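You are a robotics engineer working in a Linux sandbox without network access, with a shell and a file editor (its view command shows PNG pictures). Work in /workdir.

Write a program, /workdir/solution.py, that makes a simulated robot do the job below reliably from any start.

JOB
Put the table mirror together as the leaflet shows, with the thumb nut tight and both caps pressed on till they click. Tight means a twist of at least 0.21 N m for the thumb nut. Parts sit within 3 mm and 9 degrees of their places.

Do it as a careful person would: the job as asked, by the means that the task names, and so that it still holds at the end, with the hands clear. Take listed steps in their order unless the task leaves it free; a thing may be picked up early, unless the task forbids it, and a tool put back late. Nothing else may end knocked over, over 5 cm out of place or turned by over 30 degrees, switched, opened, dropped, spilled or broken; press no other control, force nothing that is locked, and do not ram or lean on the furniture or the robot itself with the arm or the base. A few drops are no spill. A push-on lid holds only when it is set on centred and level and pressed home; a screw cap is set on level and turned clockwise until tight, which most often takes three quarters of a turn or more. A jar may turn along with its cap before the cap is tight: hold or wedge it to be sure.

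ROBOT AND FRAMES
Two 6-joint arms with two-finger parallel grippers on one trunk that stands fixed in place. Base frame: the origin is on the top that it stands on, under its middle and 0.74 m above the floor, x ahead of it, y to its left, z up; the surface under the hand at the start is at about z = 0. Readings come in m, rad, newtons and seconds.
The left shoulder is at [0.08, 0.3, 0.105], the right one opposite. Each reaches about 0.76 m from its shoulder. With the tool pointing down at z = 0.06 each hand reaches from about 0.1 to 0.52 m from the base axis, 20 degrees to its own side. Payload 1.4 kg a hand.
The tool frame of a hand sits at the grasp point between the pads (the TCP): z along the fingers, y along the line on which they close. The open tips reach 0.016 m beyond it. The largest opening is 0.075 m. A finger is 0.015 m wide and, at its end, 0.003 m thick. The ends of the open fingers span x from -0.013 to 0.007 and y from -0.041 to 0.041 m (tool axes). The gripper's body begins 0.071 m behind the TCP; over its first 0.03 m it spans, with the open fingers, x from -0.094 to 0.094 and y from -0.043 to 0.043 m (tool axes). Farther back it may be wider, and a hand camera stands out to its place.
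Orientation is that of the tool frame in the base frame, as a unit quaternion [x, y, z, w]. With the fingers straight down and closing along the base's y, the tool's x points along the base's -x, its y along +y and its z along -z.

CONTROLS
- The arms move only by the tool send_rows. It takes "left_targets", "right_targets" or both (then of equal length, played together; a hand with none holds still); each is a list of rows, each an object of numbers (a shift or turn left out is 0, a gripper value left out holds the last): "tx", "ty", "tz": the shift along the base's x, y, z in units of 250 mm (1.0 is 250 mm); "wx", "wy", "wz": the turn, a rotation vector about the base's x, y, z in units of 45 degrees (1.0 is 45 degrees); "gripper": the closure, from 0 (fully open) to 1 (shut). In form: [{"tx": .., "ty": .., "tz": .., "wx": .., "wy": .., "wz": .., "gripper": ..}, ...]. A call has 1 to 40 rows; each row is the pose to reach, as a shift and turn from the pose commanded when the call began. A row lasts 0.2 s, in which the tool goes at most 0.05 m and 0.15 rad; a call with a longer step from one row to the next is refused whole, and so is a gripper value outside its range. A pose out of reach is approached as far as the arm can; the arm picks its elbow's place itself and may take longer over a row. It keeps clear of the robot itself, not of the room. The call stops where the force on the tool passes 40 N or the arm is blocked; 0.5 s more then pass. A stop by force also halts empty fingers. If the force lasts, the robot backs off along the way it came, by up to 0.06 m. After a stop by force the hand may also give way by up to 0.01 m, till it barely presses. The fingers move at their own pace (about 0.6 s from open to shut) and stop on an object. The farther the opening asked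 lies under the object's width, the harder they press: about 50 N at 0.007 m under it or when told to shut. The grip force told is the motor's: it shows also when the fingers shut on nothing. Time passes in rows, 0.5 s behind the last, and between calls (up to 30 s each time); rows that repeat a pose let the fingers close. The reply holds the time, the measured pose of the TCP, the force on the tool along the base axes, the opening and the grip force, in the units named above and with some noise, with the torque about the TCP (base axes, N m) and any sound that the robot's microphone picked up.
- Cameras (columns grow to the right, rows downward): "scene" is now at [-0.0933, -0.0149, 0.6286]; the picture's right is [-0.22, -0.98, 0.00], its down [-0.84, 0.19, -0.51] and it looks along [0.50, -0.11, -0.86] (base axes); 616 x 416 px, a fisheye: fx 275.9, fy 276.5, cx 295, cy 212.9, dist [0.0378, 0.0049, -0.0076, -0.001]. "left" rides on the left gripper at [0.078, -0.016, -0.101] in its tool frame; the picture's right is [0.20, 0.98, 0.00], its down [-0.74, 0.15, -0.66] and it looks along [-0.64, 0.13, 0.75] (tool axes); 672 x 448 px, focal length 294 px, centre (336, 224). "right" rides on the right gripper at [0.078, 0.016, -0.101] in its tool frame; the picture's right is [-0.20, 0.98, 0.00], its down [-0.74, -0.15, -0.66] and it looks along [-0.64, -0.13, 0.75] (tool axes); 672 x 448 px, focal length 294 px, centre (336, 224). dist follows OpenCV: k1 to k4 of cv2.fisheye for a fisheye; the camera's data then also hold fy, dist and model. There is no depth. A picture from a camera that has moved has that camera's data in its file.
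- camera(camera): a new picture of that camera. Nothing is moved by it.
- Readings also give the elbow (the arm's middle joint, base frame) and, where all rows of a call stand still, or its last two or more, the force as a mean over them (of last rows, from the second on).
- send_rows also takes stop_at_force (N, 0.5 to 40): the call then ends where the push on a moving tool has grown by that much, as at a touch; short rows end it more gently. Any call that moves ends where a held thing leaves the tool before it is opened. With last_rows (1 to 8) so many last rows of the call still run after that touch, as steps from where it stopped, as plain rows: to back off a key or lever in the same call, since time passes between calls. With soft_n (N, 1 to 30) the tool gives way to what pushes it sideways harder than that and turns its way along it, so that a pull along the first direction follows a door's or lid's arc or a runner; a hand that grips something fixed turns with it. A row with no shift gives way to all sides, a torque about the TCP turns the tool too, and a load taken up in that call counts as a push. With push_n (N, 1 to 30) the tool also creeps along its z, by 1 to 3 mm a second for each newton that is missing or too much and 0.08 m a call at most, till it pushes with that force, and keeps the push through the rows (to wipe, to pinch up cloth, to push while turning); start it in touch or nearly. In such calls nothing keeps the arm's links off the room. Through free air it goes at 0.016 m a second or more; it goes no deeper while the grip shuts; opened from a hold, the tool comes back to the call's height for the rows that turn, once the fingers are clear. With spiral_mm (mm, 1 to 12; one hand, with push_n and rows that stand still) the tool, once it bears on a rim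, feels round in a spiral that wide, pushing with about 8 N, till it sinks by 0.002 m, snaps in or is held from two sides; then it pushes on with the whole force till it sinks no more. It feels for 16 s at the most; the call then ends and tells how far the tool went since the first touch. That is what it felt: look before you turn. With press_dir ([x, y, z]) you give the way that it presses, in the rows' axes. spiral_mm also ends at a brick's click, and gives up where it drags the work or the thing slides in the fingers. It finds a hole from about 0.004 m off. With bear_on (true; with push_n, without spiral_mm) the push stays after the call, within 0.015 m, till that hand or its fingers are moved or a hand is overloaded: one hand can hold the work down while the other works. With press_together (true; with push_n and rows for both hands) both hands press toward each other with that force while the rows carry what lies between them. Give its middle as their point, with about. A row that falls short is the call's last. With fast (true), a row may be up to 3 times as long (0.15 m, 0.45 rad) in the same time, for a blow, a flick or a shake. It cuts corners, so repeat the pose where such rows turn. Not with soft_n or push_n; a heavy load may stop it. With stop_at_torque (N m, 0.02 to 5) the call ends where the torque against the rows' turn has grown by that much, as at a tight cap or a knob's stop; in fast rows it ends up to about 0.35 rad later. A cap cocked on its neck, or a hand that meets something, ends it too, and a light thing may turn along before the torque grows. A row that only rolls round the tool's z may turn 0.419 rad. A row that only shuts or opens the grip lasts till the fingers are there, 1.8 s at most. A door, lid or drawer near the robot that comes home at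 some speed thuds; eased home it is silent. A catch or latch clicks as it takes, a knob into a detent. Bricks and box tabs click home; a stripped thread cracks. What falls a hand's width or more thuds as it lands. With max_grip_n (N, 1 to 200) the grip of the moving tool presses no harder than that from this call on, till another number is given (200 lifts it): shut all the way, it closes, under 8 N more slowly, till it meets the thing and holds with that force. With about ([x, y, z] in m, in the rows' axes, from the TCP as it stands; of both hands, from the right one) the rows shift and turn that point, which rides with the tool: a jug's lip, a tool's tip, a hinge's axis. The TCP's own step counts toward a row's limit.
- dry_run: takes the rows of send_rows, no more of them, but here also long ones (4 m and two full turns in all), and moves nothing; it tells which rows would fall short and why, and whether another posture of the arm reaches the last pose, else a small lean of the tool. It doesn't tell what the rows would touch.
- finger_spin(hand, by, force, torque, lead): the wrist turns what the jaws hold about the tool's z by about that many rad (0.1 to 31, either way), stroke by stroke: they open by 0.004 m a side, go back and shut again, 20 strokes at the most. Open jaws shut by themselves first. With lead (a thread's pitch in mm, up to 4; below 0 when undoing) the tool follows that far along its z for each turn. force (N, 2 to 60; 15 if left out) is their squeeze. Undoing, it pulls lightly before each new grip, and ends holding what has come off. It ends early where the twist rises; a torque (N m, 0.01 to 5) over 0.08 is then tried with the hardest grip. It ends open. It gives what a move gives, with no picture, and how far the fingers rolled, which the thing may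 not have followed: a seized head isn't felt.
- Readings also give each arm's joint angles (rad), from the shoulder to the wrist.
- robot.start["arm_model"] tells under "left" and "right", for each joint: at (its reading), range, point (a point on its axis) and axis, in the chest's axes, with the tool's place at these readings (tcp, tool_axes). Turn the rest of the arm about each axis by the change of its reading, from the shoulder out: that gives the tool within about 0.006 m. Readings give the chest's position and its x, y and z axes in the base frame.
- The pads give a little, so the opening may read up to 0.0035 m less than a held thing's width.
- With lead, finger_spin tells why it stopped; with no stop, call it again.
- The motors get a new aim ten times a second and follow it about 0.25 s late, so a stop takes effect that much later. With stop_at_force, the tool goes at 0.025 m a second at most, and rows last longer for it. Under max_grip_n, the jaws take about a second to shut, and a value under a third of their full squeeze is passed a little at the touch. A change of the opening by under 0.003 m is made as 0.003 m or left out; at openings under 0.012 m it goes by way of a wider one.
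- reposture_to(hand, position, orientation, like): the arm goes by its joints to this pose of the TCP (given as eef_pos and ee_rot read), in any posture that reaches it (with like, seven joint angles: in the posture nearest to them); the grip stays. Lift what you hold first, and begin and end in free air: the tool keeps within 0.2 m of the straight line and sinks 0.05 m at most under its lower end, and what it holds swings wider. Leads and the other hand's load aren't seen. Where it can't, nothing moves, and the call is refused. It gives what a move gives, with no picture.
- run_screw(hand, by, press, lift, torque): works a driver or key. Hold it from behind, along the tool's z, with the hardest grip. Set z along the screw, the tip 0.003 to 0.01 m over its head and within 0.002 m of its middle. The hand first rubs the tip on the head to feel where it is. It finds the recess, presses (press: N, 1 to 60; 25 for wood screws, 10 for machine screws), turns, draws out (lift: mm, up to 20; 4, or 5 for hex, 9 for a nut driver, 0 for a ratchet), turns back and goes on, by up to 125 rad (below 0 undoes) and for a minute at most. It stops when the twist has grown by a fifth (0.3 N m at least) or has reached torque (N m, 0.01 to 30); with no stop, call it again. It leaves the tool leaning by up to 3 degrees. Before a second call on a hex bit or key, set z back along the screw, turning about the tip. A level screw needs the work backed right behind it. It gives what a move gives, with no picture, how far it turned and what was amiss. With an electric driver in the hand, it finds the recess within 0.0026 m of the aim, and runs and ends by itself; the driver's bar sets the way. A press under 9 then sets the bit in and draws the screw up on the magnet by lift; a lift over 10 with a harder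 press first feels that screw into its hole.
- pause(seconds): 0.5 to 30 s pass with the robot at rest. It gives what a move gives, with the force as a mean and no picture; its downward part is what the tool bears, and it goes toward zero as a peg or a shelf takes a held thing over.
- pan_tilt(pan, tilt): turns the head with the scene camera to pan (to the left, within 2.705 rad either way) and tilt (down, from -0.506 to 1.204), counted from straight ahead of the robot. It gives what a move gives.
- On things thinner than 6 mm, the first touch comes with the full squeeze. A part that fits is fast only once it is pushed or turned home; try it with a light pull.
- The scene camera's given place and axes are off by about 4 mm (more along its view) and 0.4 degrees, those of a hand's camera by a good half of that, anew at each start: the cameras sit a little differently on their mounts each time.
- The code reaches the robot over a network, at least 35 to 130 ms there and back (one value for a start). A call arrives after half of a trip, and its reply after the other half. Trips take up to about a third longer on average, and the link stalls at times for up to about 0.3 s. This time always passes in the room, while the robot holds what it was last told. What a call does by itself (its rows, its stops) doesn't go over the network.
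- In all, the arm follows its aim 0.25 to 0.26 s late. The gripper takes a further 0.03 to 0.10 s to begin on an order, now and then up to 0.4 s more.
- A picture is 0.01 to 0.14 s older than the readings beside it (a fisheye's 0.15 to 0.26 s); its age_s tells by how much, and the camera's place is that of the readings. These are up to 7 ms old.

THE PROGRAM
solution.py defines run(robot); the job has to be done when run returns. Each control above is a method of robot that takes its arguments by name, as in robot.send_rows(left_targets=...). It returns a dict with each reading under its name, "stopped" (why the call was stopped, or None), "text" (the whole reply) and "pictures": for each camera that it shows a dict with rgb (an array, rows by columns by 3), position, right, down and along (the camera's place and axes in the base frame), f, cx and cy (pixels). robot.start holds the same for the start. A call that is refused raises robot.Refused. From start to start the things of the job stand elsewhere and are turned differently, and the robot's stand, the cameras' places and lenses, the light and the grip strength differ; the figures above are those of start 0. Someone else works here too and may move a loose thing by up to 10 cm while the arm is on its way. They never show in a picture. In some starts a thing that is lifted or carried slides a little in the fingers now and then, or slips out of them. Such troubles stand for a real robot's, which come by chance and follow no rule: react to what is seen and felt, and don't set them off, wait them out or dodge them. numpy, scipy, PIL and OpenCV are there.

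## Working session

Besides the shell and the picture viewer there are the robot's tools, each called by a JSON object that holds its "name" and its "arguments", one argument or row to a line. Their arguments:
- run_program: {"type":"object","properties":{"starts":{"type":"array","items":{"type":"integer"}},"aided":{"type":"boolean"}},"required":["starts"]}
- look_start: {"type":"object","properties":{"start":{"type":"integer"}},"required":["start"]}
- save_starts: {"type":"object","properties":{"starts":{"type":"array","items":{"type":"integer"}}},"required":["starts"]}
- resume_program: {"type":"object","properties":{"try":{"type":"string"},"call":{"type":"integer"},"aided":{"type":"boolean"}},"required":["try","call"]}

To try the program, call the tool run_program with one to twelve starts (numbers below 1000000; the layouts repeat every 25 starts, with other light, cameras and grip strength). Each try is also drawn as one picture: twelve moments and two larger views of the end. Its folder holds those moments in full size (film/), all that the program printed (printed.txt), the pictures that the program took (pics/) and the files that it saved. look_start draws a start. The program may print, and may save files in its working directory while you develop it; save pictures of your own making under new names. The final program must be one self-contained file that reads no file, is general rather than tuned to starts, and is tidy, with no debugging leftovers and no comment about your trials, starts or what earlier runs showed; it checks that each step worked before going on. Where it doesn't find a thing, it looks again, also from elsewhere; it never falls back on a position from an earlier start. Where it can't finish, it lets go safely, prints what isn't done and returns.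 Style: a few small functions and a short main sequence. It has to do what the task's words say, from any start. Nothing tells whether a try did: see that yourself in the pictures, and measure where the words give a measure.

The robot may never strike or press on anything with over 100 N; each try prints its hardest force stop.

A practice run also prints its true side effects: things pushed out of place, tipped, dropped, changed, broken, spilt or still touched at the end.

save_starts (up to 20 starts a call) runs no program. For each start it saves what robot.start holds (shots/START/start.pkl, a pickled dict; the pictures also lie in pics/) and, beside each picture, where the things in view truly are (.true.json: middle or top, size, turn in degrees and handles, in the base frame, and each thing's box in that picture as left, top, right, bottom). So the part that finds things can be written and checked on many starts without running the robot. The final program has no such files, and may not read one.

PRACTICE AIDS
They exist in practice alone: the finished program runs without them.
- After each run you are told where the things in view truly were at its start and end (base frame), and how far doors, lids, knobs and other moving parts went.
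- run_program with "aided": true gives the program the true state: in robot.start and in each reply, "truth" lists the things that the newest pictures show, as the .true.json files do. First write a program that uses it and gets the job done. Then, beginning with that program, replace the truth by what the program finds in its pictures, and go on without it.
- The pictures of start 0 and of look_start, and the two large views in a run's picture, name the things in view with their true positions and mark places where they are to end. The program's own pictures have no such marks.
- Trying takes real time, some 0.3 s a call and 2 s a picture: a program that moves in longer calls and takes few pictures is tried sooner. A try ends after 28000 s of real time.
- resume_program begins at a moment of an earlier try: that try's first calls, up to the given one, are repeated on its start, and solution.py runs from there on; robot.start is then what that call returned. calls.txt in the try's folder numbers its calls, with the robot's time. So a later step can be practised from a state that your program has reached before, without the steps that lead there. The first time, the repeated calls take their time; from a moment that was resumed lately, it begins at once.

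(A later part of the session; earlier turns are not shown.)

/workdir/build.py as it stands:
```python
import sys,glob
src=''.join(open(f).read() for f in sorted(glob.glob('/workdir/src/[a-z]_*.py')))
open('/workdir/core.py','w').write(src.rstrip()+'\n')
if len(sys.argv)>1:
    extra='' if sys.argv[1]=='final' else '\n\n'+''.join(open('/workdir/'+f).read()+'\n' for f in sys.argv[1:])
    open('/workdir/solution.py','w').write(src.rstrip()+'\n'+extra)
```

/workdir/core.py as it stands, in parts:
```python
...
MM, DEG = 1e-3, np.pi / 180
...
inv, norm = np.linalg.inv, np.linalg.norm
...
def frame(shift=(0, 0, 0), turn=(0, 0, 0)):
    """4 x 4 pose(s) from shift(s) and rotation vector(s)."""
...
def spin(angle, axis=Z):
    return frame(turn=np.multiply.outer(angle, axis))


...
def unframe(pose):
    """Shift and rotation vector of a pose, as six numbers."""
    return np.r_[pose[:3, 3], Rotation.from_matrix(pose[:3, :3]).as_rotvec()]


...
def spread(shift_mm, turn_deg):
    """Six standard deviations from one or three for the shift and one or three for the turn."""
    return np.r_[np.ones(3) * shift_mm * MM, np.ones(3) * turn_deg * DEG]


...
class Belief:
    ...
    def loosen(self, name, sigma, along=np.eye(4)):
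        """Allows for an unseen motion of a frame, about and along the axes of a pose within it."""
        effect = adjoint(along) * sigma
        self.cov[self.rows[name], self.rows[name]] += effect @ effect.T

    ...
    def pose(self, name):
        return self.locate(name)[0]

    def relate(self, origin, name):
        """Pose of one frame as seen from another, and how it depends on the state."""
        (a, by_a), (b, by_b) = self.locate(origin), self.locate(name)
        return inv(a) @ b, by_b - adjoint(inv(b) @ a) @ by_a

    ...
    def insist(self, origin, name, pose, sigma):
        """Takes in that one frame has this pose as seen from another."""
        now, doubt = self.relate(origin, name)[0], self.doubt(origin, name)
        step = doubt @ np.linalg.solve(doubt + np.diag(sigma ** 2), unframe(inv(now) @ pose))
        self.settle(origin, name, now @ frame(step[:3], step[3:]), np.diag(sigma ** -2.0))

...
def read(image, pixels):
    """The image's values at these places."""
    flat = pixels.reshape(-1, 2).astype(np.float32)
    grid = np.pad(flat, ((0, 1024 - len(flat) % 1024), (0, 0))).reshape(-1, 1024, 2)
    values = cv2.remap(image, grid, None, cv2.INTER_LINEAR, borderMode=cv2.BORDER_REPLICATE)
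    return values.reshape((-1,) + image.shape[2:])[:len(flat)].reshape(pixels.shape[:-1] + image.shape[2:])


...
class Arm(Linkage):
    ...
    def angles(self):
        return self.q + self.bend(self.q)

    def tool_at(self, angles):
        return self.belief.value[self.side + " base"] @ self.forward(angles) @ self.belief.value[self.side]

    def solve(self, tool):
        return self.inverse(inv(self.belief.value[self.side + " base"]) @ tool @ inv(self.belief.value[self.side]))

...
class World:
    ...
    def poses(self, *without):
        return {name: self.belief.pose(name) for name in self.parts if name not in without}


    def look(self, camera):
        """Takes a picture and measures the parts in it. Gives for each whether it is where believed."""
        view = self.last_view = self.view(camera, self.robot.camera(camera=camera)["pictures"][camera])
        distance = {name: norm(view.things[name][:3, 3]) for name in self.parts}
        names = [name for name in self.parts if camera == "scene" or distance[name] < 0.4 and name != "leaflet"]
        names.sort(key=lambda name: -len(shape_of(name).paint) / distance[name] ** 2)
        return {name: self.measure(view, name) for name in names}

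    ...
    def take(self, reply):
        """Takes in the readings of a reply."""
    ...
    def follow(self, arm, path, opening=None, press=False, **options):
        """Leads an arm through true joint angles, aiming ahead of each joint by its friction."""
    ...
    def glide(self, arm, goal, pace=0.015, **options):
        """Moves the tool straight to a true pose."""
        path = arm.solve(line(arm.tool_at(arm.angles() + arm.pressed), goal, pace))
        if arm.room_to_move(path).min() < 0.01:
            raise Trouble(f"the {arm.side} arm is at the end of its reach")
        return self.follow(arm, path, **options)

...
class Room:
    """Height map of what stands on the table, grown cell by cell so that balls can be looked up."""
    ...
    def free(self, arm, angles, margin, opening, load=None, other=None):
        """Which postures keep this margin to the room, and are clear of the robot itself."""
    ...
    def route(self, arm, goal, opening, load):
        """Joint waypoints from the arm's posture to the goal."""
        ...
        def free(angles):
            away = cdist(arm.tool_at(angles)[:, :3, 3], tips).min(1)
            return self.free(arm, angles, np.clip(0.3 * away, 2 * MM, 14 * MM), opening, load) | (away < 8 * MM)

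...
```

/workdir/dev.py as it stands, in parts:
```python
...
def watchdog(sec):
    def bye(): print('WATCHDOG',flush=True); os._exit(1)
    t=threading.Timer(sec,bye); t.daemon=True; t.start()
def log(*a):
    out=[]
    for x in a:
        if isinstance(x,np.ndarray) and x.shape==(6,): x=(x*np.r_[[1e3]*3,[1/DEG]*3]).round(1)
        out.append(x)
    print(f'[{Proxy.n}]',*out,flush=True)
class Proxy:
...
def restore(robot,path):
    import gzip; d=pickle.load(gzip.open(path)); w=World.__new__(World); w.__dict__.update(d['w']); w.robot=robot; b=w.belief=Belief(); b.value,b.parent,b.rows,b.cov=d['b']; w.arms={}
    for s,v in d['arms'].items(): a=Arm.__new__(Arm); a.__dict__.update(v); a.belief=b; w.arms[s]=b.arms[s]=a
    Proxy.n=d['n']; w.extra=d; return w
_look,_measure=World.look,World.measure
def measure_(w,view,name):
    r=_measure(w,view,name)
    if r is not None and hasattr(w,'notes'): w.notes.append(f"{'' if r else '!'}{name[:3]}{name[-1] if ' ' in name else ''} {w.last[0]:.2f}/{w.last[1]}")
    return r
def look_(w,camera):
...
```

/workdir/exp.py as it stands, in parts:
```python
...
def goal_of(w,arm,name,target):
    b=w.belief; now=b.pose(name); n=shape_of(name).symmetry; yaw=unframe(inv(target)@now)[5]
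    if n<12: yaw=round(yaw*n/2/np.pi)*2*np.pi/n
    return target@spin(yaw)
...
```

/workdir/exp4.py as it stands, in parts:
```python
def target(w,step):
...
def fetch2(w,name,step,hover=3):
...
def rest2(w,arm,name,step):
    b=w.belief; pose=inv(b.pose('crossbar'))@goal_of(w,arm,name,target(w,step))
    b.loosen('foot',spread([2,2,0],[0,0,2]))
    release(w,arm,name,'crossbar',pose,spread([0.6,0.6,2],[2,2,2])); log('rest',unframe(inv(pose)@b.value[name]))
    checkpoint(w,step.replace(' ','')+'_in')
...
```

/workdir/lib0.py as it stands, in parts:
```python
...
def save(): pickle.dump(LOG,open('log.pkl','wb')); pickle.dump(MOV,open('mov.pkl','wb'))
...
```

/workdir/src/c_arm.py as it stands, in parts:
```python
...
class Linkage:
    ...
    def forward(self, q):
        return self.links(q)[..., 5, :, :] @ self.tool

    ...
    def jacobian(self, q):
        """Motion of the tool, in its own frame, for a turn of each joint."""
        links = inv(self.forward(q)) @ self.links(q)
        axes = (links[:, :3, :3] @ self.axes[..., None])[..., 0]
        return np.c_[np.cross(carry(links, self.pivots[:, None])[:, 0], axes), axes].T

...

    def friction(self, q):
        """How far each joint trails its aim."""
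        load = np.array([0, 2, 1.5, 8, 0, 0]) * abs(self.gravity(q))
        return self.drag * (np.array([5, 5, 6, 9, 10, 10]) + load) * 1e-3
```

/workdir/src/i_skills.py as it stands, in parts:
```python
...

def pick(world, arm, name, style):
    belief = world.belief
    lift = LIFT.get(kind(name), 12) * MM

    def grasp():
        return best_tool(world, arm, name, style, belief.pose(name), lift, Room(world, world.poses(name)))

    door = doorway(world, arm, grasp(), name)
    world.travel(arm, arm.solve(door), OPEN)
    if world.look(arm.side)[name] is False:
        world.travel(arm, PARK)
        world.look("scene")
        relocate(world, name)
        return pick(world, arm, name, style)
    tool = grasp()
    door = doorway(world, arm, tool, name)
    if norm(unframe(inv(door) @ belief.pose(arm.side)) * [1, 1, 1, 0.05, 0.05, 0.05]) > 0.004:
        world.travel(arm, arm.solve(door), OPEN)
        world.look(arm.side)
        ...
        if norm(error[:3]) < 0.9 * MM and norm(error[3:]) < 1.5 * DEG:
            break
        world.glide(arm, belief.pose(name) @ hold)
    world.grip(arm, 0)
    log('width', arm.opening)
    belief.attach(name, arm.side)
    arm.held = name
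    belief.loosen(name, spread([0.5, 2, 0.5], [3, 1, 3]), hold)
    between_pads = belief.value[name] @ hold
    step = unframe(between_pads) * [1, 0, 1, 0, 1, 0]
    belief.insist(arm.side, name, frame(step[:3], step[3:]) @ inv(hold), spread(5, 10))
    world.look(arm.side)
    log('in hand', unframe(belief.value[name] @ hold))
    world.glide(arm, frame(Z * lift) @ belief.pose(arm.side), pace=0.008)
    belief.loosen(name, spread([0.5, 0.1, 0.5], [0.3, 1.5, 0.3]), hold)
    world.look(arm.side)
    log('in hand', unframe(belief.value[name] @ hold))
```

{"name": "resume_program", "arguments": {
  "try": "018_start0",
  "call": 503,
  "aided": true
}}

```text
start 0: the program ran to its end; ended at 1062 s after 20 calls; force stops 1, the hardest at 44 N; side effects: none; picture: runs/019_start0/film.png
truly, at the start (base frame, m): mirror foot middle [0.185, -0.196, 0.044], turned -16.0 degrees; cream column middle [0.365, -0.129, 0.025], turned -31.0 degrees; crossbar middle [0.136, 0.051, 0.016], turned -50.0 degrees; forked post middle [0.243, 0.035, 0.059], turned -45.0 degrees; forked post middle [0.289, -0.012, 0.059], turned -45.0 degrees; round mirror middle [0.591, -0.314, 0.08], turned -45.0 degrees; thumb nut middle [0.469, -0.347, 0.008], turned -103.0 degrees; post cap middle [0.487, -0.452, 0.009], turned -33.0 degrees; post cap middle [0.393, -0.305, 0.009], turned -77.0 degrees; leaflet middle [0.563, 0.046, 0.133], turned -47.0 degrees
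truly, at the end (base frame, m): mirror foot middle [0.121, -0.079, 0.044], turned 89.0 degrees; cream column middle [0.121, -0.079, 0.041], turned 23.0 degrees; crossbar middle [0.121, -0.079, 0.082], turned -91.0 degrees; forked post middle [0.12, -0.16, 0.127], turned -91.0 degrees; forked post middle [0.123, 0.0, 0.127], turned -91.0 degrees; round mirror middle [0.121, -0.078, 0.173], turned 89.0 degrees; thumb nut middle [0.121, -0.079, 0.084], turned -80.0 degrees; post cap middle [0.487, -0.452, 0.009], turned -33.0 degrees; post cap middle [0.393, -0.305, 0.009], turned -77.0 degrees; leaflet middle [0.563, 0.046, 0.133], turned -47.0 degrees
 stop); the commanded pose is now the measured one stops so far: 1, the hardest at 44 N | stopped in row 3 (right hand): the force on the tool passed its limit at 44 N (the readings are from after the stop); the commanded pose is now the measured one
[512] [12.  -1.1 20.9 -0.1 -1.2 -0.5] [-0.9, -0.9, 2.1] [-0.05, 0.05, -0.01]
   lag [0. 0. 0. 0. 0. 0.] tau [ 0.18  0.43  0.15 -0.17 -0.15  0.06]
[513] send_rows   stops so far: 1, the hardest at 44 N
[514] send_rows   stops so far: 1, the hardest at 44 N
[515] send_rows   stops so far: 1, the hardest at 44 N
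[516] send_rows   stops so far: 1, the hardest at 44 N
[516] [ 11.  -10.7  20.    0.1   1.5   1. ] [-1.7, -4.3, 13.4] [-0.1, 0.18, 0.08]
   lag [  6.  23.  31. -66.  18.   8.] tau [ 0.97  3.26  2.32 -0.36  0.32 -0.06]
[517] send_rows   stops so far: 1, the hardest at 44 N
[517] [ 11.7 -10.3  20.7  -0.2   1.1   0.9] [-2.9, -6.3, 15.8] [-0.09, 0.23, 0.1]
   lag [  7.  40.  30. -74.  22.   5.] tau [ 1.39  3.73  2.38 -0.63  0.27 -0.04]
[518] send_rows   stops so far: 1, the hardest at 44 N
[518] [ 11.6 -10.7  21.2  -0.3   0.9   0.9] [-4.8, -7.5, 18.6] [-0.1, 0.27, 0.04]
   lag [  8.  51.  37. -89.  24.   5.] tau [ 1.6   4.26  2.32 -1.04  0.35 -0.11]
[519] send_rows   stops so far: 1, the hardest at 44 N
[519] [ 11.8 -11.   21.6  -0.8   0.7   1.1] [-5.5, -9.4, 23.6] [-0.16, 0.27, 0.08]
   lag [  13.   65.   39. -100.   34.    6.] tau [ 2.03  5.52  3.23 -1.08  0.44 -0.09]
[520] send_rows   stops so far: 1, the hardest at 44 N
[520] [ 11.9 -11.2  21.5  -1.2   0.7   1.3] [-6.7, -10.4, 26.4] [-0.06, 0.34, 0.15]
   lag [  17.   77.   46. -120.   40.    5.] tau [ 2.12  6.09  3.4  -1.35  0.69 -0.11]
[521] send_rows   stops so far: 1, the hardest at 44 N
[521] [ 12.7 -11.9  22.9  -1.5   0.7   1.6] [-6.2, -12.7, 28.4] [-0.07, 0.35, 0.13]
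   lag [  21.   86.   49. -133.   48.    4.] tau [ 2.84  6.62  3.94 -1.23  0.5  -0.09]
[522] send_rows   stops so far: 1, the hardest at 44 N
[522] [ 13.5 -12.8  24.4  -1.8   0.9   2. ] [-8.9, -13.9, 33.1] [-0.13, 0.4, 0.16]
   lag [  25.   92.   55. -149.   54.    2.] tau [ 2.87  7.54  3.95 -1.81  0.76 -0.13]
[523] send_rows   stops so far: 1, the hardest at 44 N
[[ inf  inf  inf  inf  inf  inf  inf]
 [0.84 0.85 0.86 0.89 0.91 1.57  inf]]
[[ inf  inf  inf  inf  inf  inf  inf]
 [ inf 0.89  inf  inf  inf  inf  inf]]
[[ inf  inf 1.01 0.9  0.92  inf  inf]
 [ inf 0.89 0.63 0.56 0.57  inf  inf]]
[[1.1  0.73 0.64 0.66 0.69  inf  inf]
 [0.92 0.7   inf  inf  inf  inf  inf]]
[523] CHECKPOINT x
```

```bash
cd /workdir; cat runs/019_start0/printed.txt | head -70
```

```text
[506] [12.4 -1.1 20.2  0.5  0.3 -0.4] [-4.8, 0.2, 12.4] [-0.07, 0.18, -0.07]
   lag [ -6.  23.  34. -52. -22.  -8.] tau [-0.46  2.94  1.93 -0.3   0.08 -0.03]
[507] [13.  -1.3 21.   0.5  0.2 -0.5] [-6.2, -0.6, 18.3] [-0.1, 0.24, -0.11]
   lag [ -6.  35.  40. -67. -22.  -5.] tau [-0.33  4.4   3.03 -0.3  -0.08 -0.02]
[508] [13.3 -1.3 21.3  0.3 -0.  -0.4] [-8.4, -1.3, 21.1] [-0.12, 0.27, -0.11]
   lag [ -4.  50.  46. -84. -19.  -4.] tau [-0.34  4.95  3.02 -0.64 -0.11  0.02]
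[509] [13.9 -1.4 22.   0.3 -0.2 -0.5] [-11.1, -2.4, 25.9] [-0.13, 0.3, -0.1]
   lag [  -4.   63.   52. -100.  -19.   -3.] tau [-0.3   6.    3.37 -0.97 -0.2   0.08]
[510] [15.3 -1.7 23.4  0.2 -0.2 -0.5] [-12.7, -1.5, 29.2] [-0.14, 0.28, -0.06]
   lag [  -4.   75.   55. -114.  -19.   -2.] tau [-0.76  6.81  3.9  -0.96 -0.02  0.08]
[511] [15.9 -1.8 24.   0.2 -0.3 -0.6] [-14.6, -2.6, 33.1] [-0.11, 0.37, -0.14]
   lag [  -4.   88.   61. -132.  -18.   -0.] tau [-0.55  7.62  4.18 -1.23 -0.13  0.05]
[512] send_rows STOP stopped in row 3 (right hand): the force on the tool passed its limit at 44 N (the readings are from after the stop); the commanded pose is now the measured one stops so far: 1, the hardest at 44 N | stopped in row 3 (right hand): the force on the tool passed its limit at 44 N (the readings are from after the stop); the commanded pose is now the measured one
[512] [12.  -1.1 20.9 -0.1 -1.2 -0.5] [-0.9, -0.9, 2.1] [-0.05, 0.05, -0.01]
   lag [0. 0. 0. 0. 0. 0.] tau [ 0.18  0.43  0.15 -0.17 -0.15  0.06]
[513] send_rows   stops so far: 1, the hardest at 44 N
[514] send_rows   stops so far: 1, the hardest at 44 N
[515] send_rows   stops so far: 1, the hardest at 44 N
[516] send_rows   stops so far: 1, the hardest at 44 N
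[516] [ 11.  -10.7  20.    0.1   1.5   1. ] [-1.7, -4.3, 13.4] [-0.1, 0.18, 0.08]
   lag [  6.  23.  31. -66.  18.   8.] tau [ 0.97  3.26  2.32 -0.36  0.32 -0.06]
[517] send_rows   stops so far: 1, the hardest at 44 N
[517] [ 11.7 -10.3  20.7  -0.2   1.1   0.9] [-2.9, -6.3, 15.8] [-0.09, 0.23, 0.1]
   lag [  7.  40.  30. -74.  22.   5.] tau [ 1.39  3.73  2.38 -0.63  0.27 -0.04]
[518] send_rows   stops so far: 1, the hardest at 44 N
[518] [ 11.6 -10.7  21.2  -0.3   0.9   0.9] [-4.8, -7.5, 18.6] [-0.1, 0.27, 0.04]
   lag [  8.  51.  37. -89.  24.   5.] tau [ 1.6   4.26  2.32 -1.04  0.35 -0.11]
[519] send_rows   stops so far: 1, the hardest at 44 N
[519] [ 11.8 -11.   21.6  -0.8   0.7   1.1] [-5.5, -9.4, 23.6] [-0.16, 0.27, 0.08]
   lag [  13.   65.   39. -100.   34.    6.] tau [ 2.03  5.52  3.23 -1.08  0.44 -0.09]
[520] send_rows   stops so far: 1, the hardest at 44 N
[520] [ 11.9 -11.2  21.5  -1.2   0.7   1.3] [-6.7, -10.4, 26.4] [-0.06, 0.34, 0.15]
   lag [  17.   77.   46. -120.   40.    5.] tau [ 2.12  6.09  3.4  -1.35  0.69 -0.11]
[521] send_rows   stops so far: 1, the hardest at 44 N
[521] [ 12.7 -11.9  22.9  -1.5   0.7   1.6] [-6.2, -12.7, 28.4] [-0.07, 0.35, 0.13]
   lag [  21.   86.   49. -133.   48.    4.] tau [ 2.84  6.62  3.94 -1.23  0.5  -0.09]
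[522] send_rows   stops so far: 1, the hardest at 44 N
[522] [ 13.5 -12.8  24.4  -1.8   0.9   2. ] [-8.9, -13.9, 33.1] [-0.13, 0.4, 0.16]
   lag [  25.   92.   55. -149.   54.    2.] tau [ 2.87  7.54  3.95 -1.81  0.76 -0.13]
[523] send_rows   stops so far: 1, the hardest at 44 N
[[ inf  inf  inf  inf  inf  inf  inf]
 [0.84 0.85 0.86 0.89 0.91 1.57  inf]]
[[ inf  inf  inf  inf  inf  inf  inf]
 [ inf 0.89  inf  inf  inf  inf  inf]]
[[ inf  inf 1.01 0.9  0.92  inf  inf]
 [ inf 0.89 0.63 0.56 0.57  inf  inf]]
[[1.1  0.73 0.64 0.66 0.69  inf  inf]
 [0.92 0.7   inf  inf  inf  inf  inf]]
[523] CHECKPOINT x
```

View /workdir/runs/019_start0/film.png

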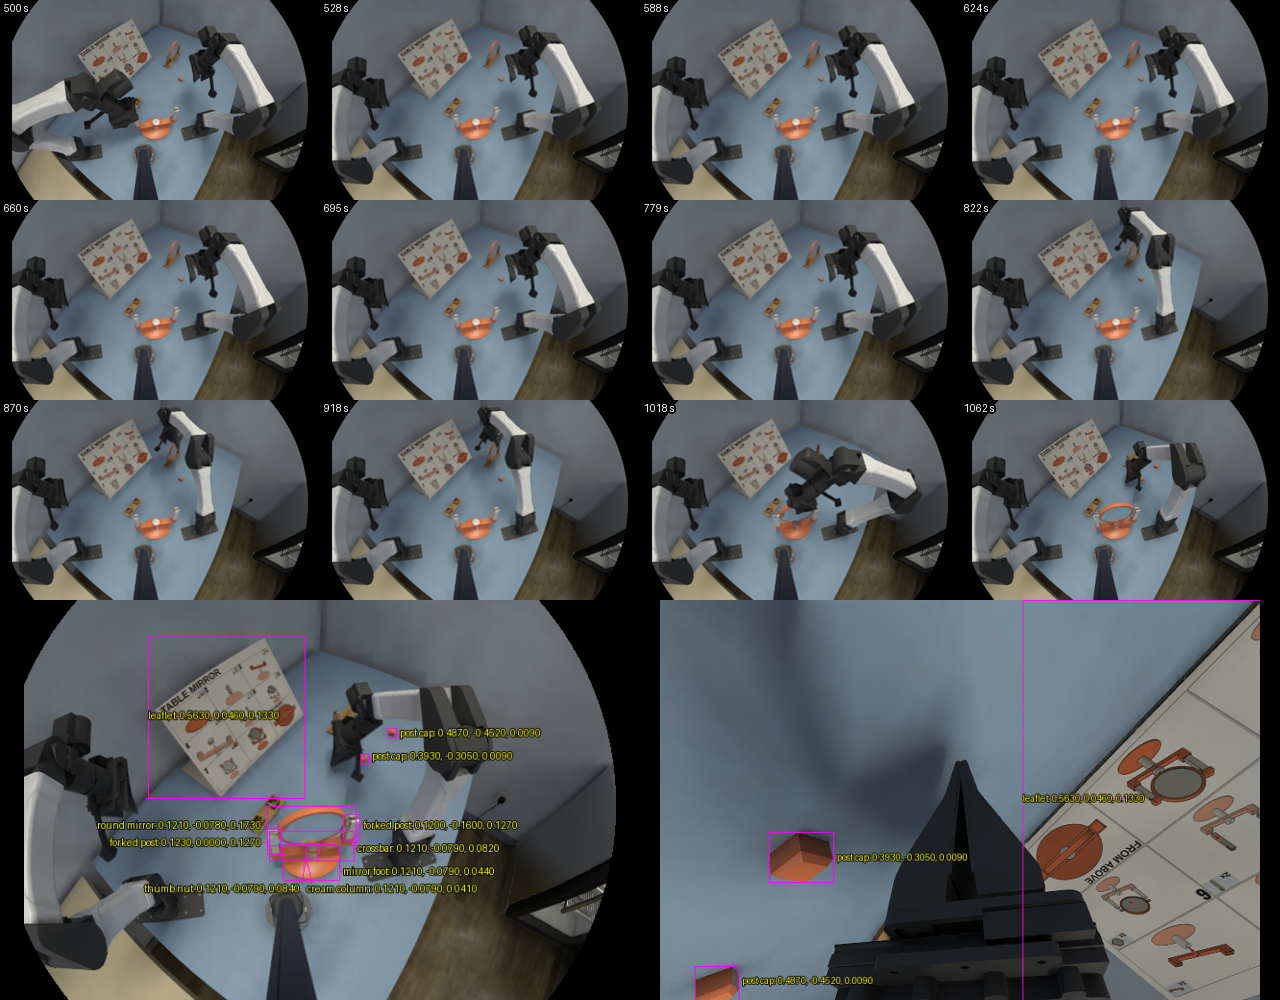

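```bash
cd /workdir; ls runs/019_start0/film runs/019_start0/pics; sed -n 498,508p runs/019_start0/calls.txt; sed -n 498,504p runs/018_start0/calls.txt; head -3 runs/019_start0/mov.txt
```

```text
runs/019_start0/film:
00_500s.png
01_528s.png
02_588s.png
03_624s.png
04_660s.png
05_695s.png
06_779s.png
07_822s.png
08_870s.png
09_918s.png
10_1018s.png
11_1062s.png

runs/019_start0/pics:
567_right.json
567_right.png
498 1024.2 s send_rows
499 1025.6 s send_rows
500 1025.7 s camera
501 1028.2 s send_rows
502 1030.7 s send_rows
503 1030.8 s camera
504 1036.8 s send_rows
505 1038.3 s send_rows
506 1039.5 s send_rows
507 1040.7 s send_rows
508 1041.9 s send_rows
498 1024.2 s send_rows
499 1025.6 s send_rows
500 1025.7 s camera
501 1027.7 s send_rows
502 1030.3 s send_rows
503 1030.4 s camera
504 1035.6 s send_rows
{'n': 504, 'side': 'right', 'press': False, 'a0': [1.24191, -0.46222, 1.67099, 1.28213, 1.37458, -0.23871], 'goal': [0.38321, -0.08858, 2.28954, 0.4558, 1.75204, 0.33984], 'a1': [0.4167, -0.11675, 2.33724, 0.41029, 1.81331, 0.33661], 'h0': [-1.0, 1.0, -1.0, 1.0, -1.0, 1.0], 'h1': [-1.0, 1.0, 1.0, -1.0, 1.0, 1.0], 'fr': [0.00378, 0.00632, 0.01293, 0.01329, 0.01166, 0.01128], 'F': [0.1, 0.4, 0.4], 'M': [-0.01, 0.05, 0.07]}
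{'n': 505, 'side': 'right', 'press': False, 'a0': [0.4167, -0.11675, 2.33724, 0.41029, 1.81331, 0.33661], 'goal': [0.38379, -0.0423, 2.3569, 0.34188, 1.75218, 0.34035], 'a1': [0.38654, -0.04506, 2.34963, 0.35772, 1.76267, 0.34147], 'h0': [-1.0, 1.0, 1.0, -1.0, 1.0, 1.0], 'h1': [-1.0, 1.0, 1.0, -1.0, -1.0, 1.0], 'fr': [0.00378, 0.0118, 0.01339, 0.01216, 0.01376, 0.01128], 'F': [-3.3, 0.2, 9.2], 'M': [-0.01, 0.01, 0.0]}
{'n': 506, 'side': 'right', 'press': True, 'a0': [0.38654, -0.04506, 2.34963, 0.35772, 1.76267, 0.34147], 'goal': [0.38394, -0.03145, 2.36931, 0.31865, 1.75225, 0.34048], 'a1': [0.38612, -0.04219, 2.34854, 0.3586, 1.76048, 0.33703], 'h0': [-1.0, 1.0, 1.0, -1.0, -1.0, 1.0], 'h1': [-1.0, 1.0, 1.0, -1.0, -1.0, -1.0], 'fr': [0.00378, 0.01248, 0.01307, 0.01192, 0.01376, 0.01128], 'F': [-4.8, 0.2, 12.4], 'M': [-0.07, 0.18, -0.07]}
```

```bash
cd /workdir; tail -3 runs/018_start0/mov.txt; python - <<'EOF'
exec(open('core.py').read()); exec(open('dev.py').read())
import glob
w=restore(None,'runs/018_start0/ck_mirror_in.pkl'); arm=w.arms['right']; b=w.belief
print(arm.q, arm.angles(), arm.pressed, arm.opening, unframe(b.pose('right')), unframe(b.pose('mirror')))
T=frame([0.36,-0.2,0.04])@spin(np.pi-30*DEG,Y)
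room=Room(w,w.poses()); stops=room.route(arm,arm.solve(T),[0,arm.opening],None); print(np.array(stops))
for a,c in zip([arm.angles()]+stops,stops):
    P=np.linspace(a,c,12); print(arm.tool_at(P)[:,:3,3].round(3)); print(room.free(arm,P,0.002,[0,arm.opening]))
for f in sorted(glob.glob('runs/01[3-8]_start0/mov.txt')):
    for l in open(f):
        d=eval(l); e=np.array(d['a1'])-d['goal']
        if abs(e).max()>0.025 and not d['press']: print(f[5:8],d['n'],(e*1e3).round(),np.round(np.array(d['goal'])-d['a0'],2))
EOF
```

```text
{'n': 499, 'side': 'right', 'press': True, 'a0': [1.25131, -0.57608, 2.08998, 1.03068, 1.38888, -0.2381], 'goal': [1.25168, -0.58179, 2.11574, 1.01305, 1.38843, -0.24251], 'a1': [1.2515, -0.59477, 2.10859, 1.0099, 1.38886, -0.23795], 'h0': [1.0, -1.0, 1.0, -1.0, -1.0, 1.0], 'h1': [1.0, -1.0, 1.0, -1.0, -1.0, 1.0], 'fr': [0.00378, 0.00591, 0.01382, 0.01287, 0.01166, 0.01128], 'F': [0.6, -0.6, 4.5], 'M': [-0.29, -0.04, -0.01]}
{'n': 502, 'side': 'right', 'press': True, 'a0': [1.25324, -0.59642, 2.11728, 0.99063, 1.38528, -0.2381], 'goal': [1.24869, -0.4617, 1.68783, 1.28605, 1.3826, -0.24184], 'a1': [1.24195, -0.46225, 1.67099, 1.28213, 1.37457, -0.23872], 'h0': [1.0, -1.0, 1.0, -1.0, -1.0, 1.0], 'h1': [-1.0, 1.0, -1.0, 1.0, -1.0, 1.0], 'fr': [0.00378, 0.00574, 0.01389, 0.01313, 0.01166, 0.01128], 'F': [-1.0, -0.8, -2.7], 'M': [0.04, -0.09, 0.03]}
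{'n': 504, 'side': 'right', 'press': False, 'a0': [1.24191, -0.46222, 1.67099, 1.28213, 1.37458, -0.23871], 'goal': [0.0, -0.55, 1.95, 1.35, 1.5708, 0.0], 'a1': [0.00206, -0.54335, 1.94829, 1.35016, 1.57377, -0.00416], 'h0': [-1.0, 1.0, -1.0, 1.0, -1.0, 1.0], 'h1': [-1.0, -1.0, 1.0, 1.0, 1.0, 1.0], 'fr': [0.00378, 0.00632, 0.01293, 0.01329, 0.01166, 0.01128], 'F': [2.4, 0.7, 1.6], 'M': [0.04, -0.07, 0.03]}
[ 1.24 -0.46  1.67  1.23  1.37 -0.25] [ 1.24 -0.46  1.67  1.28  1.37 -0.24] [ 0.  0.  0.  0.  0. -0.] 0.0331 [ 0.12 -0.08  0.27 -1.81  1.85  0.63] [ 0.12 -0.08  0.16 -0.   -0.    1.54]
[[ 0.97 -0.42  1.82  1.    1.51  0.04]
 [ 0.75 -0.25  1.93  0.91  1.51  0.03]
 [ 0.52 -0.13  2.16  0.63  1.72  0.26]
 [ 0.38 -0.09  2.29  0.46  1.75  0.34]]
[[ 0.12 -0.08  0.27]
 [ 0.13 -0.08  0.26]
 [ 0.14 -0.08  0.26]
 [ 0.14 -0.07  0.26]
 [ 0.15 -0.07  0.26]
 [ 0.16 -0.07  0.25]
 [ 0.17 -0.07  0.25]
 [ 0.18 -0.07  0.25]
 [ 0.19 -0.07  0.25]
 [ 0.2  -0.07  0.24]
 [ 0.2  -0.07  0.24]
 [ 0.21 -0.07  0.24]]
[ True  True  True  True  True  True  True  True  True  True  True  True]
[[ 0.21 -0.07  0.24]
 [ 0.22 -0.07  0.23]
 [ 0.23 -0.07  0.23]
 [ 0.23 -0.07  0.22]
 [ 0.24 -0.07  0.21]
 [ 0.24 -0.07  0.21]
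 [ 0.25 -0.07  0.2 ]
 [ 0.26 -0.08  0.19]
 [ 0.26 -0.08  0.18]
 [ 0.27 -0.08  0.18]
 [ 0.27 -0.09  0.17]
 [ 0.28 -0.09  0.16]]
[ True  True  True  True  True  True  True  True  True  True  True  True]
[[ 0.28 -0.09  0.16]
 [ 0.28 -0.1   0.16]
 [ 0.29 -0.1   0.15]
 [ 0.3  -0.1   0.14]
 [ 0.3  -0.11  0.13]
 [ 0.31 -0.12  0.12]
 [ 0.32 -0.12  0.12]
 [ 0.32 -0.13  0.11]
 [ 0.33 -0.14  0.1 ]
 [ 0.34 -0.14  0.09]
 [ 0.34 -0.15  0.09]
 [ 0.34 -0.16  0.08]]
[ True  True  True  True  True  True  True  True  True  True  True  True]
[[ 0.34 -0.16  0.08]
 [ 0.35 -0.16  0.07]
 [ 0.35 -0.17  0.07]
 [ 0.35 -0.17  0.07]
 [ 0.35 -0.17  0.07]
 [ 0.35 -0.18  0.06]
 [ 0.35 -0.18  0.06]
 [ 0.36 -0.18  0.05]
 [ 0.36 -0.19  0.05]
 [ 0.36 -0.19  0.05]
 [ 0.36 -0.2   0.04]
 [ 0.36 -0.2   0.04]]
[ True  True  True  True  True  True  True  True  True  True  True  True]
017 277 [16. 21. -8. 16.  9. 26.] [ 0.98  0.57  0.05 -0.64  0.07  0.18]
018 375 [ -3.  24. -35.   7.  -4.  -1.] [ 0.15  1.19 -1.05 -0.12  0.47  0.85]
018 439 [  1.  -9.  30. -21.   3.  -6.] [ 0.15  1.18 -1.06 -0.13  0.47  0.84]
018 471 [  1. -14.  38. -29.  -6. -11.] [ 0.14  1.18 -1.05 -0.13  0.46  0.83]
018 489 [-35.  -2.  -8.  22. -28. -16.] [ 1.16 -1.28  1.05  0.02 -0.65 -1.07]
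```

```bash
cd /workdir; cat runs/019_start0/pics/567_right.json; echo; cat runs/018_start0/pics/552_right.json; ls runs/019_start0/pics; python - <<'EOF'
from PIL import Image
o=Image.new('RGB',(1232,416))
o.paste(Image.open('/workdir/runs/019_start0/film/10_1018s.png').resize((616,416)),(0,0))
import glob
o.paste(Image.open(sorted(glob.glob('/workdir/runs/018_start0/film/*.png'))[-1]).resize((616,416)),(616,0)); o.save('/tmp/a.png')
EOF
diff <(cut -d' ' -f1,2 runs/018_start0/calls.txt) <(cut -d' ' -f1,2 runs/019_start0/calls.txt) | head
```

```text
{"position": [0.0956, -0.2, 0.2899], "right": [-0.9821, 0.1524, 0.1103], "down": [0.12, 0.0563, 0.9911], "along": [0.1447, 0.9868, -0.0735], "f": 293.7, "cx": 336.0, "cy": 224.0, "age_s": 0.043}
{"position": [0.0976, -0.1995, 0.298], "right": [-0.9793, 0.1615, 0.122], "down": [0.1408, 0.1112, 0.9838], "along": [0.1453, 0.9806, -0.1316], "f": 293.7, "cx": 336.0, "cy": 224.0, "age_s": 0.037}567_right.json
567_right.png
501,504c501,523
< 501 1027.7
< 502 1030.3
< 503 1030.4
< 504 1035.6
---
> 501 1028.2
> 502 1030.7
> 503 1030.8
> 504 1036.8
```

View /tmp/a.png

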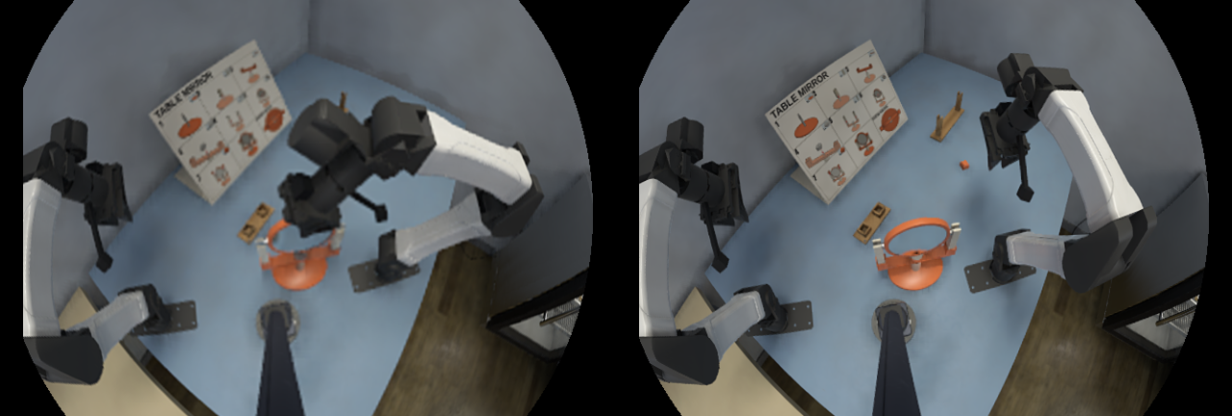

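```bash
cd /workdir
python - <<'EOF'
s=open('dev.py').read()
s=s.replace("    Proxy.n=d['n']; w.extra=d; return w","    Proxy.n=d['n']; w.extra=d\n    if robot:\n        q=[a.q for a in w.arms.values()]\n        if 'left_eef_pos' in robot.start: w.take(robot.start)\n        log('restored',[((a.q-x)*1e3).round().tolist() for a,x in zip(w.arms.values(),q)])\n    return w")
open('dev.py','w').write(s)
s=open('src/c_arm.py').read()
s=s.replace('''    def friction(self, q):''','''    def give(self, q, force):
        """How far beyond a posture the joints must aim for the pads to push down with this force."""
        push = self.forward(q)[2, :3] * -force
        return self.jacobian(q).T @ np.r_[push, np.cross(Z * 8 * MM, push)] / [80, 80, 80, 10, 10, 10]

    def friction(self, q):''')
open('src/c_arm.py','w').write(s)
s=open('src/i_skills.py').read()
a=s.index("    between_pads = belief"); c=s.index("    world.look(arm.side)\n    log('in hand'")
s=s[:a]+'''    belief.insist(name, arm.side, hold @ frame(*np.split(unframe(inv(hold) @ inv(belief.value[name])) * [1, 0, 1, 0, 1, 0], 2)), spread([9, 0.2, 9], [0.5, 9, 0.5]))
'''+s[c:]
s=s.replace("def pick(world, arm, name, style):","def pick(world, arm, name, style, again=2):").replace("is False:","is False and again:").replace("pick(world, arm, name, style)\n    tool","pick(world, arm, name, style, again - 1)\n    tool")
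open('src/i_skills.py','w').write(s)
EOF
cat > exp5.py <<'EOF'
def run(robot):
    watchdog(600); robot=Proxy(robot); w=restore(robot,'/workdir/runs/017_start0/ck_post2_in.pkl'); b=w.belief
    for n in ('cap 1','cap 2'):
        arm=fetch2(w,n,n)
        g=goal_of(w,arm,n,target(w,n)); tool=g@inv(b.relate(arm.side,n)[0]); q=arm.solve(tool)
        r=w.glide(arm,frame(Z*0.004)@tool,pace=0.004,press=True); log('on',unframe(inv(g)@b.pose(n)),r[arm.side+'_ft_force'])
        for F in (0,4,8,12,16,20,24):
            r=w.follow(arm,[q+arm.give(q,F)],press=True); log('F',F,unframe(inv(g)@b.pose(n)),r[arm.side+'_ft_force'],r[arm.side+'_moment'],[k for k in r if k[:4] not in('left','righ')])
            if 'click' in r['text'] or r['stopped']: break
        b.loosen('foot',spread([1,1,0.3],[1,1,1])); b.loosen(n,spread(1,2)); w.look(arm.side); log('seen',unframe(inv(goal_of(w,arm,n,target(w,n)))@b.pose(n)),'foot',unframe(b.pose('foot')))
        r=w.follow(arm,[arm.angles()]); log('relax',unframe(inv(g)@b.pose(n)),r[arm.side+'_ft_force'])
        rest2(w,arm,n,n)
EOF
python build.py dev.py exp.py exp4.py exp5.py
```

```text
(no output)
```

{"name": "resume_program", "arguments": {
  "try": "017_start0",
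  "call": 309,
  "aided": true
}}

```text
start 0: the program ran to its end; ended at 598 s after 74 calls; force stops 0; side effects: none; picture: runs/020_start0/film.png
truly, at the start (base frame, m): mirror foot middle [0.185, -0.196, 0.044], turned -16.0 degrees; cream column middle [0.365, -0.129, 0.025], turned -31.0 degrees; crossbar middle [0.136, 0.051, 0.016], turned -50.0 degrees; forked post middle [0.243, 0.035, 0.059], turned -45.0 degrees; forked post middle [0.289, -0.012, 0.059], turned -45.0 degrees; round mirror middle [0.591, -0.314, 0.08], turned -45.0 degrees; thumb nut middle [0.469, -0.347, 0.008], turned -103.0 degrees; post cap middle [0.487, -0.452, 0.009], turned -33.0 degrees; post cap middle [0.393, -0.305, 0.009], turned -77.0 degrees; leaflet middle [0.563, 0.046, 0.133], turned -47.0 degrees
truly, at the end (base frame, m): mirror foot middle [0.121, -0.079, 0.044], turned 89.0 degrees; cream column middle [0.12, -0.078, 0.041], turned 24.0 degrees; crossbar middle [0.121, -0.079, 0.082], turned -90.0 degrees; forked post middle [0.121, -0.159, 0.127], turned -90.0 degrees; forked post middle [0.12, 0.001, 0.127], turned -89.0 degrees; round mirror middle [0.591, -0.314, 0.08], turned -45.0 degrees; thumb nut middle [0.121, -0.079, 0.084], turned -78.0 degrees; post cap middle [0.121, -0.159, 0.179], turned 90.0 degrees; post cap middle [-0.12, 0.019, 0.009], turned -38.0 degrees; leaflet middle [0.563, 0.046, 0.133], turned -47.0 degrees
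[358] pick err [ 0.4 -0.6  0.2 -0.   0.  -0.1]
[359] width 0.022
[360] look r rac 0.88/44 cap2 0.91/112 mir 0.88/35
[360] in hand [ 0.  -0.   0.2  0.1  0.8 -0. ]
[362] look r rac 0.97/43 cap2 0.94/112 mir 1.00/34
[362] in hand [ 0.1 -0.   0.1  0.1  1.3  0. ]
[364] look r cro 0.86/22 pos2 0.87/151 hol 0.91/87 cap2 0.88/111
[364] steer [ 2.1 -0.3  6.6 -0.3  0.2  0.7] sd [0.3 0.9 0.6 0.7 0.4 0.6]
[366] look r pos2 0.65/101 hol 0.91/87 cap2 0.85/112
[366] steer [ 0.6  1.1  2.1  0.4 -0.2  0. ] sd [0.3 0.8 0.5 0.5 0.4 0.6]
[368] look r cro 0.78/22 !pos2 0.55/93 hol 0.92/101 cap2 0.87/114
[368] steer [-0.7 -0.4  0.2 -0.2  0.2 -0.1] sd [0.3 0.7 0.5 0.4 0.4 0.5]
[370] look r cro 0.79/23 !pos2 0.64/94 hol 0.91/98 cap2 0.87/114
[370] steer [-0.3  0.1 -0.2 -0.1  0.   0. ] sd [0.3 0.6 0.4 0.4 0.3 0.5]
[370] CHECKPOINT cap2_above
[371] on [-0.3  3.3 12.7  1.6 -0.1  0.1] [-0.2, 1.6, 5.5]
[372] F 0 [-0.3  4.6 12.7  2.5 -0.2  0.2] [-0.1, 1.3, 6.2] [-0.11, 0.02, -0.07] ['stopped', 'text', 't', 'chest position', 'chest axes', 'head pan, tilt', 'truth', 'pictures']
[373] F 4 [-0.4  4.5 12.1  2.4 -0.2  0.2] [-1.3, -0.2, 10.8] [-0.1, 0.11, 0.0] ['stopped', 'text', 't', 'chest position', 'chest axes', 'head pan, tilt', 'truth', 'pictures']
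[374] F 8 [-0.9  4.  11.1  2.2 -0.   0.2] [-0.8, -1.9, 14.0] [-0.18, 0.12, 0.02] ['stopped', 'text', 't', 'chest position', 'chest axes', 'head pan, tilt', 'truth', 'pictures']
[375] F 12 [-1.4  2.7  8.   1.3  0.2  0.3] [-1.2, -1.2, 19.2] [-0.25, 0.16, 0.0] ['stopped', 'text', 't', 'chest position', 'chest axes', 'head pan, tilt', 'truth', 'pictures']
[376] F 16 [-1.9  0.4  4.1  0.6  0.4  0.2] [-1.4, -0.5, 20.9] [-0.2, 0.13, 0.02] ['stopped', 'text', 't', 'chest position', 'chest axes', 'head pan, tilt', 'truth', 'pictures']
[377] F 20 [-2.  -0.9  2.6  0.2  0.4  0.4] [-1.0, -0.2, 22.3] [-0.21, 0.13, 0.0] ['stopped', 'text', 't', 'chest position', 'chest axes', 'head pan, tilt', 'truth', 'pictures']
[378] F 24 [-2.2 -1.5  0.2 -0.2  0.5  0.4] [-1.3, 0.1, 24.8] [-0.23, 0.17, -0.02] ['stopped', 'text', 't', 'chest position', 'chest axes', 'head pan, tilt', 'truth', 'pictures']
[379] look r !cro 0.57/40 pos2 0.74/101 !hol 0.06/118 cap2 0.87/89
[379] seen [  0.4   4.   -0.8 -11.9   0.5  -1.8] foot [118.6 -76.    0.1   1.3  -0.5  91.2]
[380] relax [-0.1  1.7  9.7 -8.4  0.  -0.1] [0.0, 0.9, 1.4]
[381] send_rows   heard: thud
[383] look r cro 0.80/40 pos2 0.97/97 hol 0.91/120 !cap2 0.28/145
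[383] rest [ 0. -0.  0. -0.  0. -0.]
[383] CHECKPOINT cap2_in
```

```bash
cd /workdir; cat runs/020_start0/printed.txt | head -90
```

```text
[309] restored [[0.0, -2.0, 1.0, 0.0, 1.0, -1.0], [-1.0, 0.0, -0.0, 0.0, -0.0, -1.0]]
[309] cap 1 right style 1 1.736830728336457
[312] look r rac 0.91/82 !mir 0.00/38 cap1 0.88/150
[315] look r rac 0.93/67 cap1 0.84/178
[315] pick err [0.8 0.7 2.2 0.1 0.2 0.1]
[317] look r rac 0.96/69 cap1 0.86/175
[317] pick err [1.2 0.3 0.  0.1 0.1 0.1]
[319] look r rac 0.94/68 cap1 0.86/173
[319] pick err [ 1.6  0.1 -0.   0.1  0.3  0.2]
[321] look r rac 0.96/72 cap1 0.88/169
[321] pick err [ 1.5  0.1 -0.1 -0.   0.3 -0.2]
[323] width 0.0216
[324] look r rac 0.93/66 cap1 0.92/108
[324] in hand [ 0.2 -0.1  0.6  0.1  0.7  0. ]
[326] look r rac 0.86/66 cap1 0.93/109
[326] in hand [ 0.3 -0.1  0.5  0.1  1.1  0.1]
[328] look r pos1 0.90/87 foo 0.89/191 cro 0.84/163 cap1 0.79/108 pos2 0.88/56 col 0.91/38 nut 0.78/37
[328] steer [-1.6 -2.3 10.6  0.   0.2 -0.7] sd [0.8 0.3 0.6 0.4 0.7 0.5]
[330] look r pos1 0.91/145 foo 0.80/200 cro 0.79/151 cap1 0.85/107 pos2 0.85/82 col 0.90/37 !nut 0.68/37
[330] steer [-0.5  0.7 -0.1  0.1  0.   0. ] sd [0.7 0.3 0.5 0.4 0.5 0.5]
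[332] look r pos1 0.92/76 foo 0.89/196 cro 0.84/153 pos2 0.84/81 cap1 0.87/107 col 0.95/38 nut 0.75/37
[332] steer [ 1.   0.   0.   0.  -0.2 -0. ] sd [0.6 0.2 0.4 0.4 0.4 0.4]
[334] look r pos1 0.87/149 foo 0.93/204 cro 0.92/151 cap1 0.87/108 pos2 0.83/82 col 0.93/38 nut 0.81/37
[334] steer [-0.2 -0.6 -0.3 -0.1  0.  -0. ] sd [0.5 0.2 0.4 0.3 0.4 0.4]
[336] look r pos1 0.91/146 foo 0.90/207 cro 0.78/237 cap1 0.87/108 pos2 0.83/118 col 0.91/37 nut 0.72/38
[336] steer [-0.6  2.6 -0.4  0.4  0.3  0.1] sd [0.5 0.2 0.4 0.3 0.3 0.4]
[336] CHECKPOINT cap1_above
[337] on [ 1.5 -2.1 11.3 -0.9 -1.8 -0.4] [-0.9, -1.2, 7.1]
[338] F 0 [ 2.5 -3.5 10.4 -1.4 -2.5 -0.4] [-1.4, -0.9, 10.6] [-0.17, -0.03, -0.08] ['stopped', 'text', 't', 'chest position', 'chest axes', 'head pan, tilt', 'truth', 'pictures']
[339] F 4 [ 1.6 -4.4  9.5 -1.6 -2.3 -0.4] [-0.4, -1.6, 15.4] [-0.06, -0.05, -0.03] ['stopped', 'text', 't', 'chest position', 'chest axes', 'head pan, tilt', 'truth', 'pictures']
[340] F 8 [ 0.9 -4.6  9.2 -1.7 -2.1 -0.5] [-0.4, -2.5, 14.9] [-0.07, -0.03, -0.02] ['stopped', 'text', 't', 'chest position', 'chest axes', 'head pan, tilt', 'truth', 'pictures']
[341] F 12 [-0.3 -4.3  7.8 -1.6 -1.8 -0.3] [-3.4, -2.0, 20.2] [-0.08, -0.07, -0.08] ['stopped', 'text', 't', 'chest position', 'chest axes', 'head pan, tilt', 'truth', 'pictures']
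[342] F 16 [-1.8 -3.6  6.5 -1.4 -1.4 -0.3] [-2.2, -2.3, 22.7] [-0.03, -0.07, -0.06] ['stopped', 'text', 't', 'chest position', 'chest axes', 'head pan, tilt', 'truth', 'pictures']
[343] F 20 [-3.4 -3.6  5.9 -1.4 -1.  -0.5] [-1.9, -2.8, 26.7] [-0.03, -0.1, -0.09] ['stopped', 'text', 't', 'chest position', 'chest axes', 'head pan, tilt', 'truth', 'pictures']
[344] F 24 [-4.8 -3.6  5.7 -1.4 -0.6 -0.5] [-3.0, -2.4, 28.2] [-0.02, -0.1, -0.05] ['stopped', 'text', 't', 'chest position', 'chest axes', 'head pan, tilt', 'truth', 'pictures']
[345] look r !pos1 0.27/111 !foo 0.14/227 !cro 0.45/106 !pos2 0.53/49 cap1 0.87/109 !nut 0.32/39
[345] seen [-4.9 -3.6  5.7 -1.5 -0.6 -0.6] foot [120.6 -76.1  -0.1   0.1   0.1  88.4]
[346] send_rows   heard: snap
[346] relax [-4.  -3.1  4.2 -1.  -0.9 -0.5] [-0.7, 0.2, -2.3]
[349] look r pos1 1.00/77 foo 0.96/147 cro 0.75/132 pos2 0.80/186 cap1 0.82/151 col 0.93/38 !nut 0.71/33
[349] rest [ 0.4 -0.2  4.8 -0.   1.5 -0.9]
[349] CHECKPOINT cap1_in
[349] cap 2 right style 2 1.3332839937961316
[351] look r rac 0.87/142 !mir 0.61/73 cap2 0.90/150
[354] look r rac 0.87/158 cap2 0.87/168 mir 0.94/58
[354] pick err [ 1.6  1.3  2.1 -0.1  0.2 -0.5]
[356] look r rac 0.85/88 cap2 0.86/164 mir 0.89/57
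[356] pick err [ 0.5 -0.8  0.2 -0.1  0.2  0. ]
[358] look r rac 0.91/88 cap2 0.86/162 mir 0.92/56
[358] pick err [ 0.4 -0.6  0.2 -0.   0.  -0.1]
[359] width 0.022
[360] look r rac 0.88/44 cap2 0.91/112 mir 0.88/35
[360] in hand [ 0.  -0.   0.2  0.1  0.8 -0. ]
[362] look r rac 0.97/43 cap2 0.94/112 mir 1.00/34
[362] in hand [ 0.1 -0.   0.1  0.1  1.3  0. ]
[364] look r cro 0.86/22 pos2 0.87/151 hol 0.91/87 cap2 0.88/111
[364] steer [ 2.1 -0.3  6.6 -0.3  0.2  0.7] sd [0.3 0.9 0.6 0.7 0.4 0.6]
[366] look r pos2 0.65/101 hol 0.91/87 cap2 0.85/112
[366] steer [ 0.6  1.1  2.1  0.4 -0.2  0. ] sd [0.3 0.8 0.5 0.5 0.4 0.6]
[368] look r cro 0.78/22 !pos2 0.55/93 hol 0.92/101 cap2 0.87/114
[368] steer [-0.7 -0.4  0.2 -0.2  0.2 -0.1] sd [0.3 0.7 0.5 0.4 0.4 0.5]
[370] look r cro 0.79/23 !pos2 0.64/94 hol 0.91/98 cap2 0.87/114
[370] steer [-0.3  0.1 -0.2 -0.1  0.   0. ] sd [0.3 0.6 0.4 0.4 0.3 0.5]
[370] CHECKPOINT cap2_above
[371] on [-0.3  3.3 12.7  1.6 -0.1  0.1] [-0.2, 1.6, 5.5]
[372] F 0 [-0.3  4.6 12.7  2.5 -0.2  0.2] [-0.1, 1.3, 6.2] [-0.11, 0.02, -0.07] ['stopped', 'text', 't', 'chest position', 'chest axes', 'head pan, tilt', 'truth', 'pictures']
[373] F 4 [-0.4  4.5 12.1  2.4 -0.2  0.2] [-1.3, -0.2, 10.8] [-0.1, 0.11, 0.0] ['stopped', 'text', 't', 'chest position', 'chest axes', 'head pan, tilt', 'truth', 'pictures']
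[374] F 8 [-0.9  4.  11.1  2.2 -0.   0.2] [-0.8, -1.9, 14.0] [-0.18, 0.12, 0.02] ['stopped', 'text', 't', 'chest position', 'chest axes', 'head pan, tilt', 'truth', 'pictures']
[375] F 12 [-1.4  2.7  8.   1.3  0.2  0.3] [-1.2, -1.2, 19.2] [-0.25, 0.16, 0.0] ['stopped', 'text', 't', 'chest position', 'chest axes', 'head pan, tilt', 'truth', 'pictures']
[376] F 16 [-1.9  0.4  4.1  0.6  0.4  0.2] [-1.4, -0.5, 20.9] [-0.2, 0.13, 0.02] ['stopped', 'text', 't', 'chest position', 'chest axes', 'head pan, tilt', 'truth', 'pictures']
[377] F 20 [-2.  -0.9  2.6  0.2  0.4  0.4] [-1.0, -0.2, 22.3] [-0.21, 0.13, 0.0] ['stopped', 'text', 't', 'chest position', 'chest axes', 'head pan, tilt', 'truth', 'pictures']
[378] F 24 [-2.2 -1.5  0.2 -0.2  0.5  0.4] [-1.3, 0.1, 24.8] [-0.23, 0.17, -0.02] ['stopped', 'text', 't', 'chest position', 'chest axes', 'head pan, tilt', 'truth', 'pictures']
[379] look r !cro 0.57/40 pos2 0.74/101 !hol 0.06/118 cap2 0.87/89
[379] seen [  0.4   4.   -0.8 -11.9   0.5  -1.8] foot [118.6 -76.    0.1   1.3  -0.5  91.2]
[380] relax [-0.1  1.7  9.7 -8.4  0.  -0.1] [0.0, 0.9, 1.4]
[381] send_rows   heard: thud
[383] look r cro 0.80/40 pos2 0.97/97 hol 0.91/120 !cap2 0.28/145
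[383] rest [ 0. -0.  0. -0.  0. -0.]
[383] CHECKPOINT cap2_in
```

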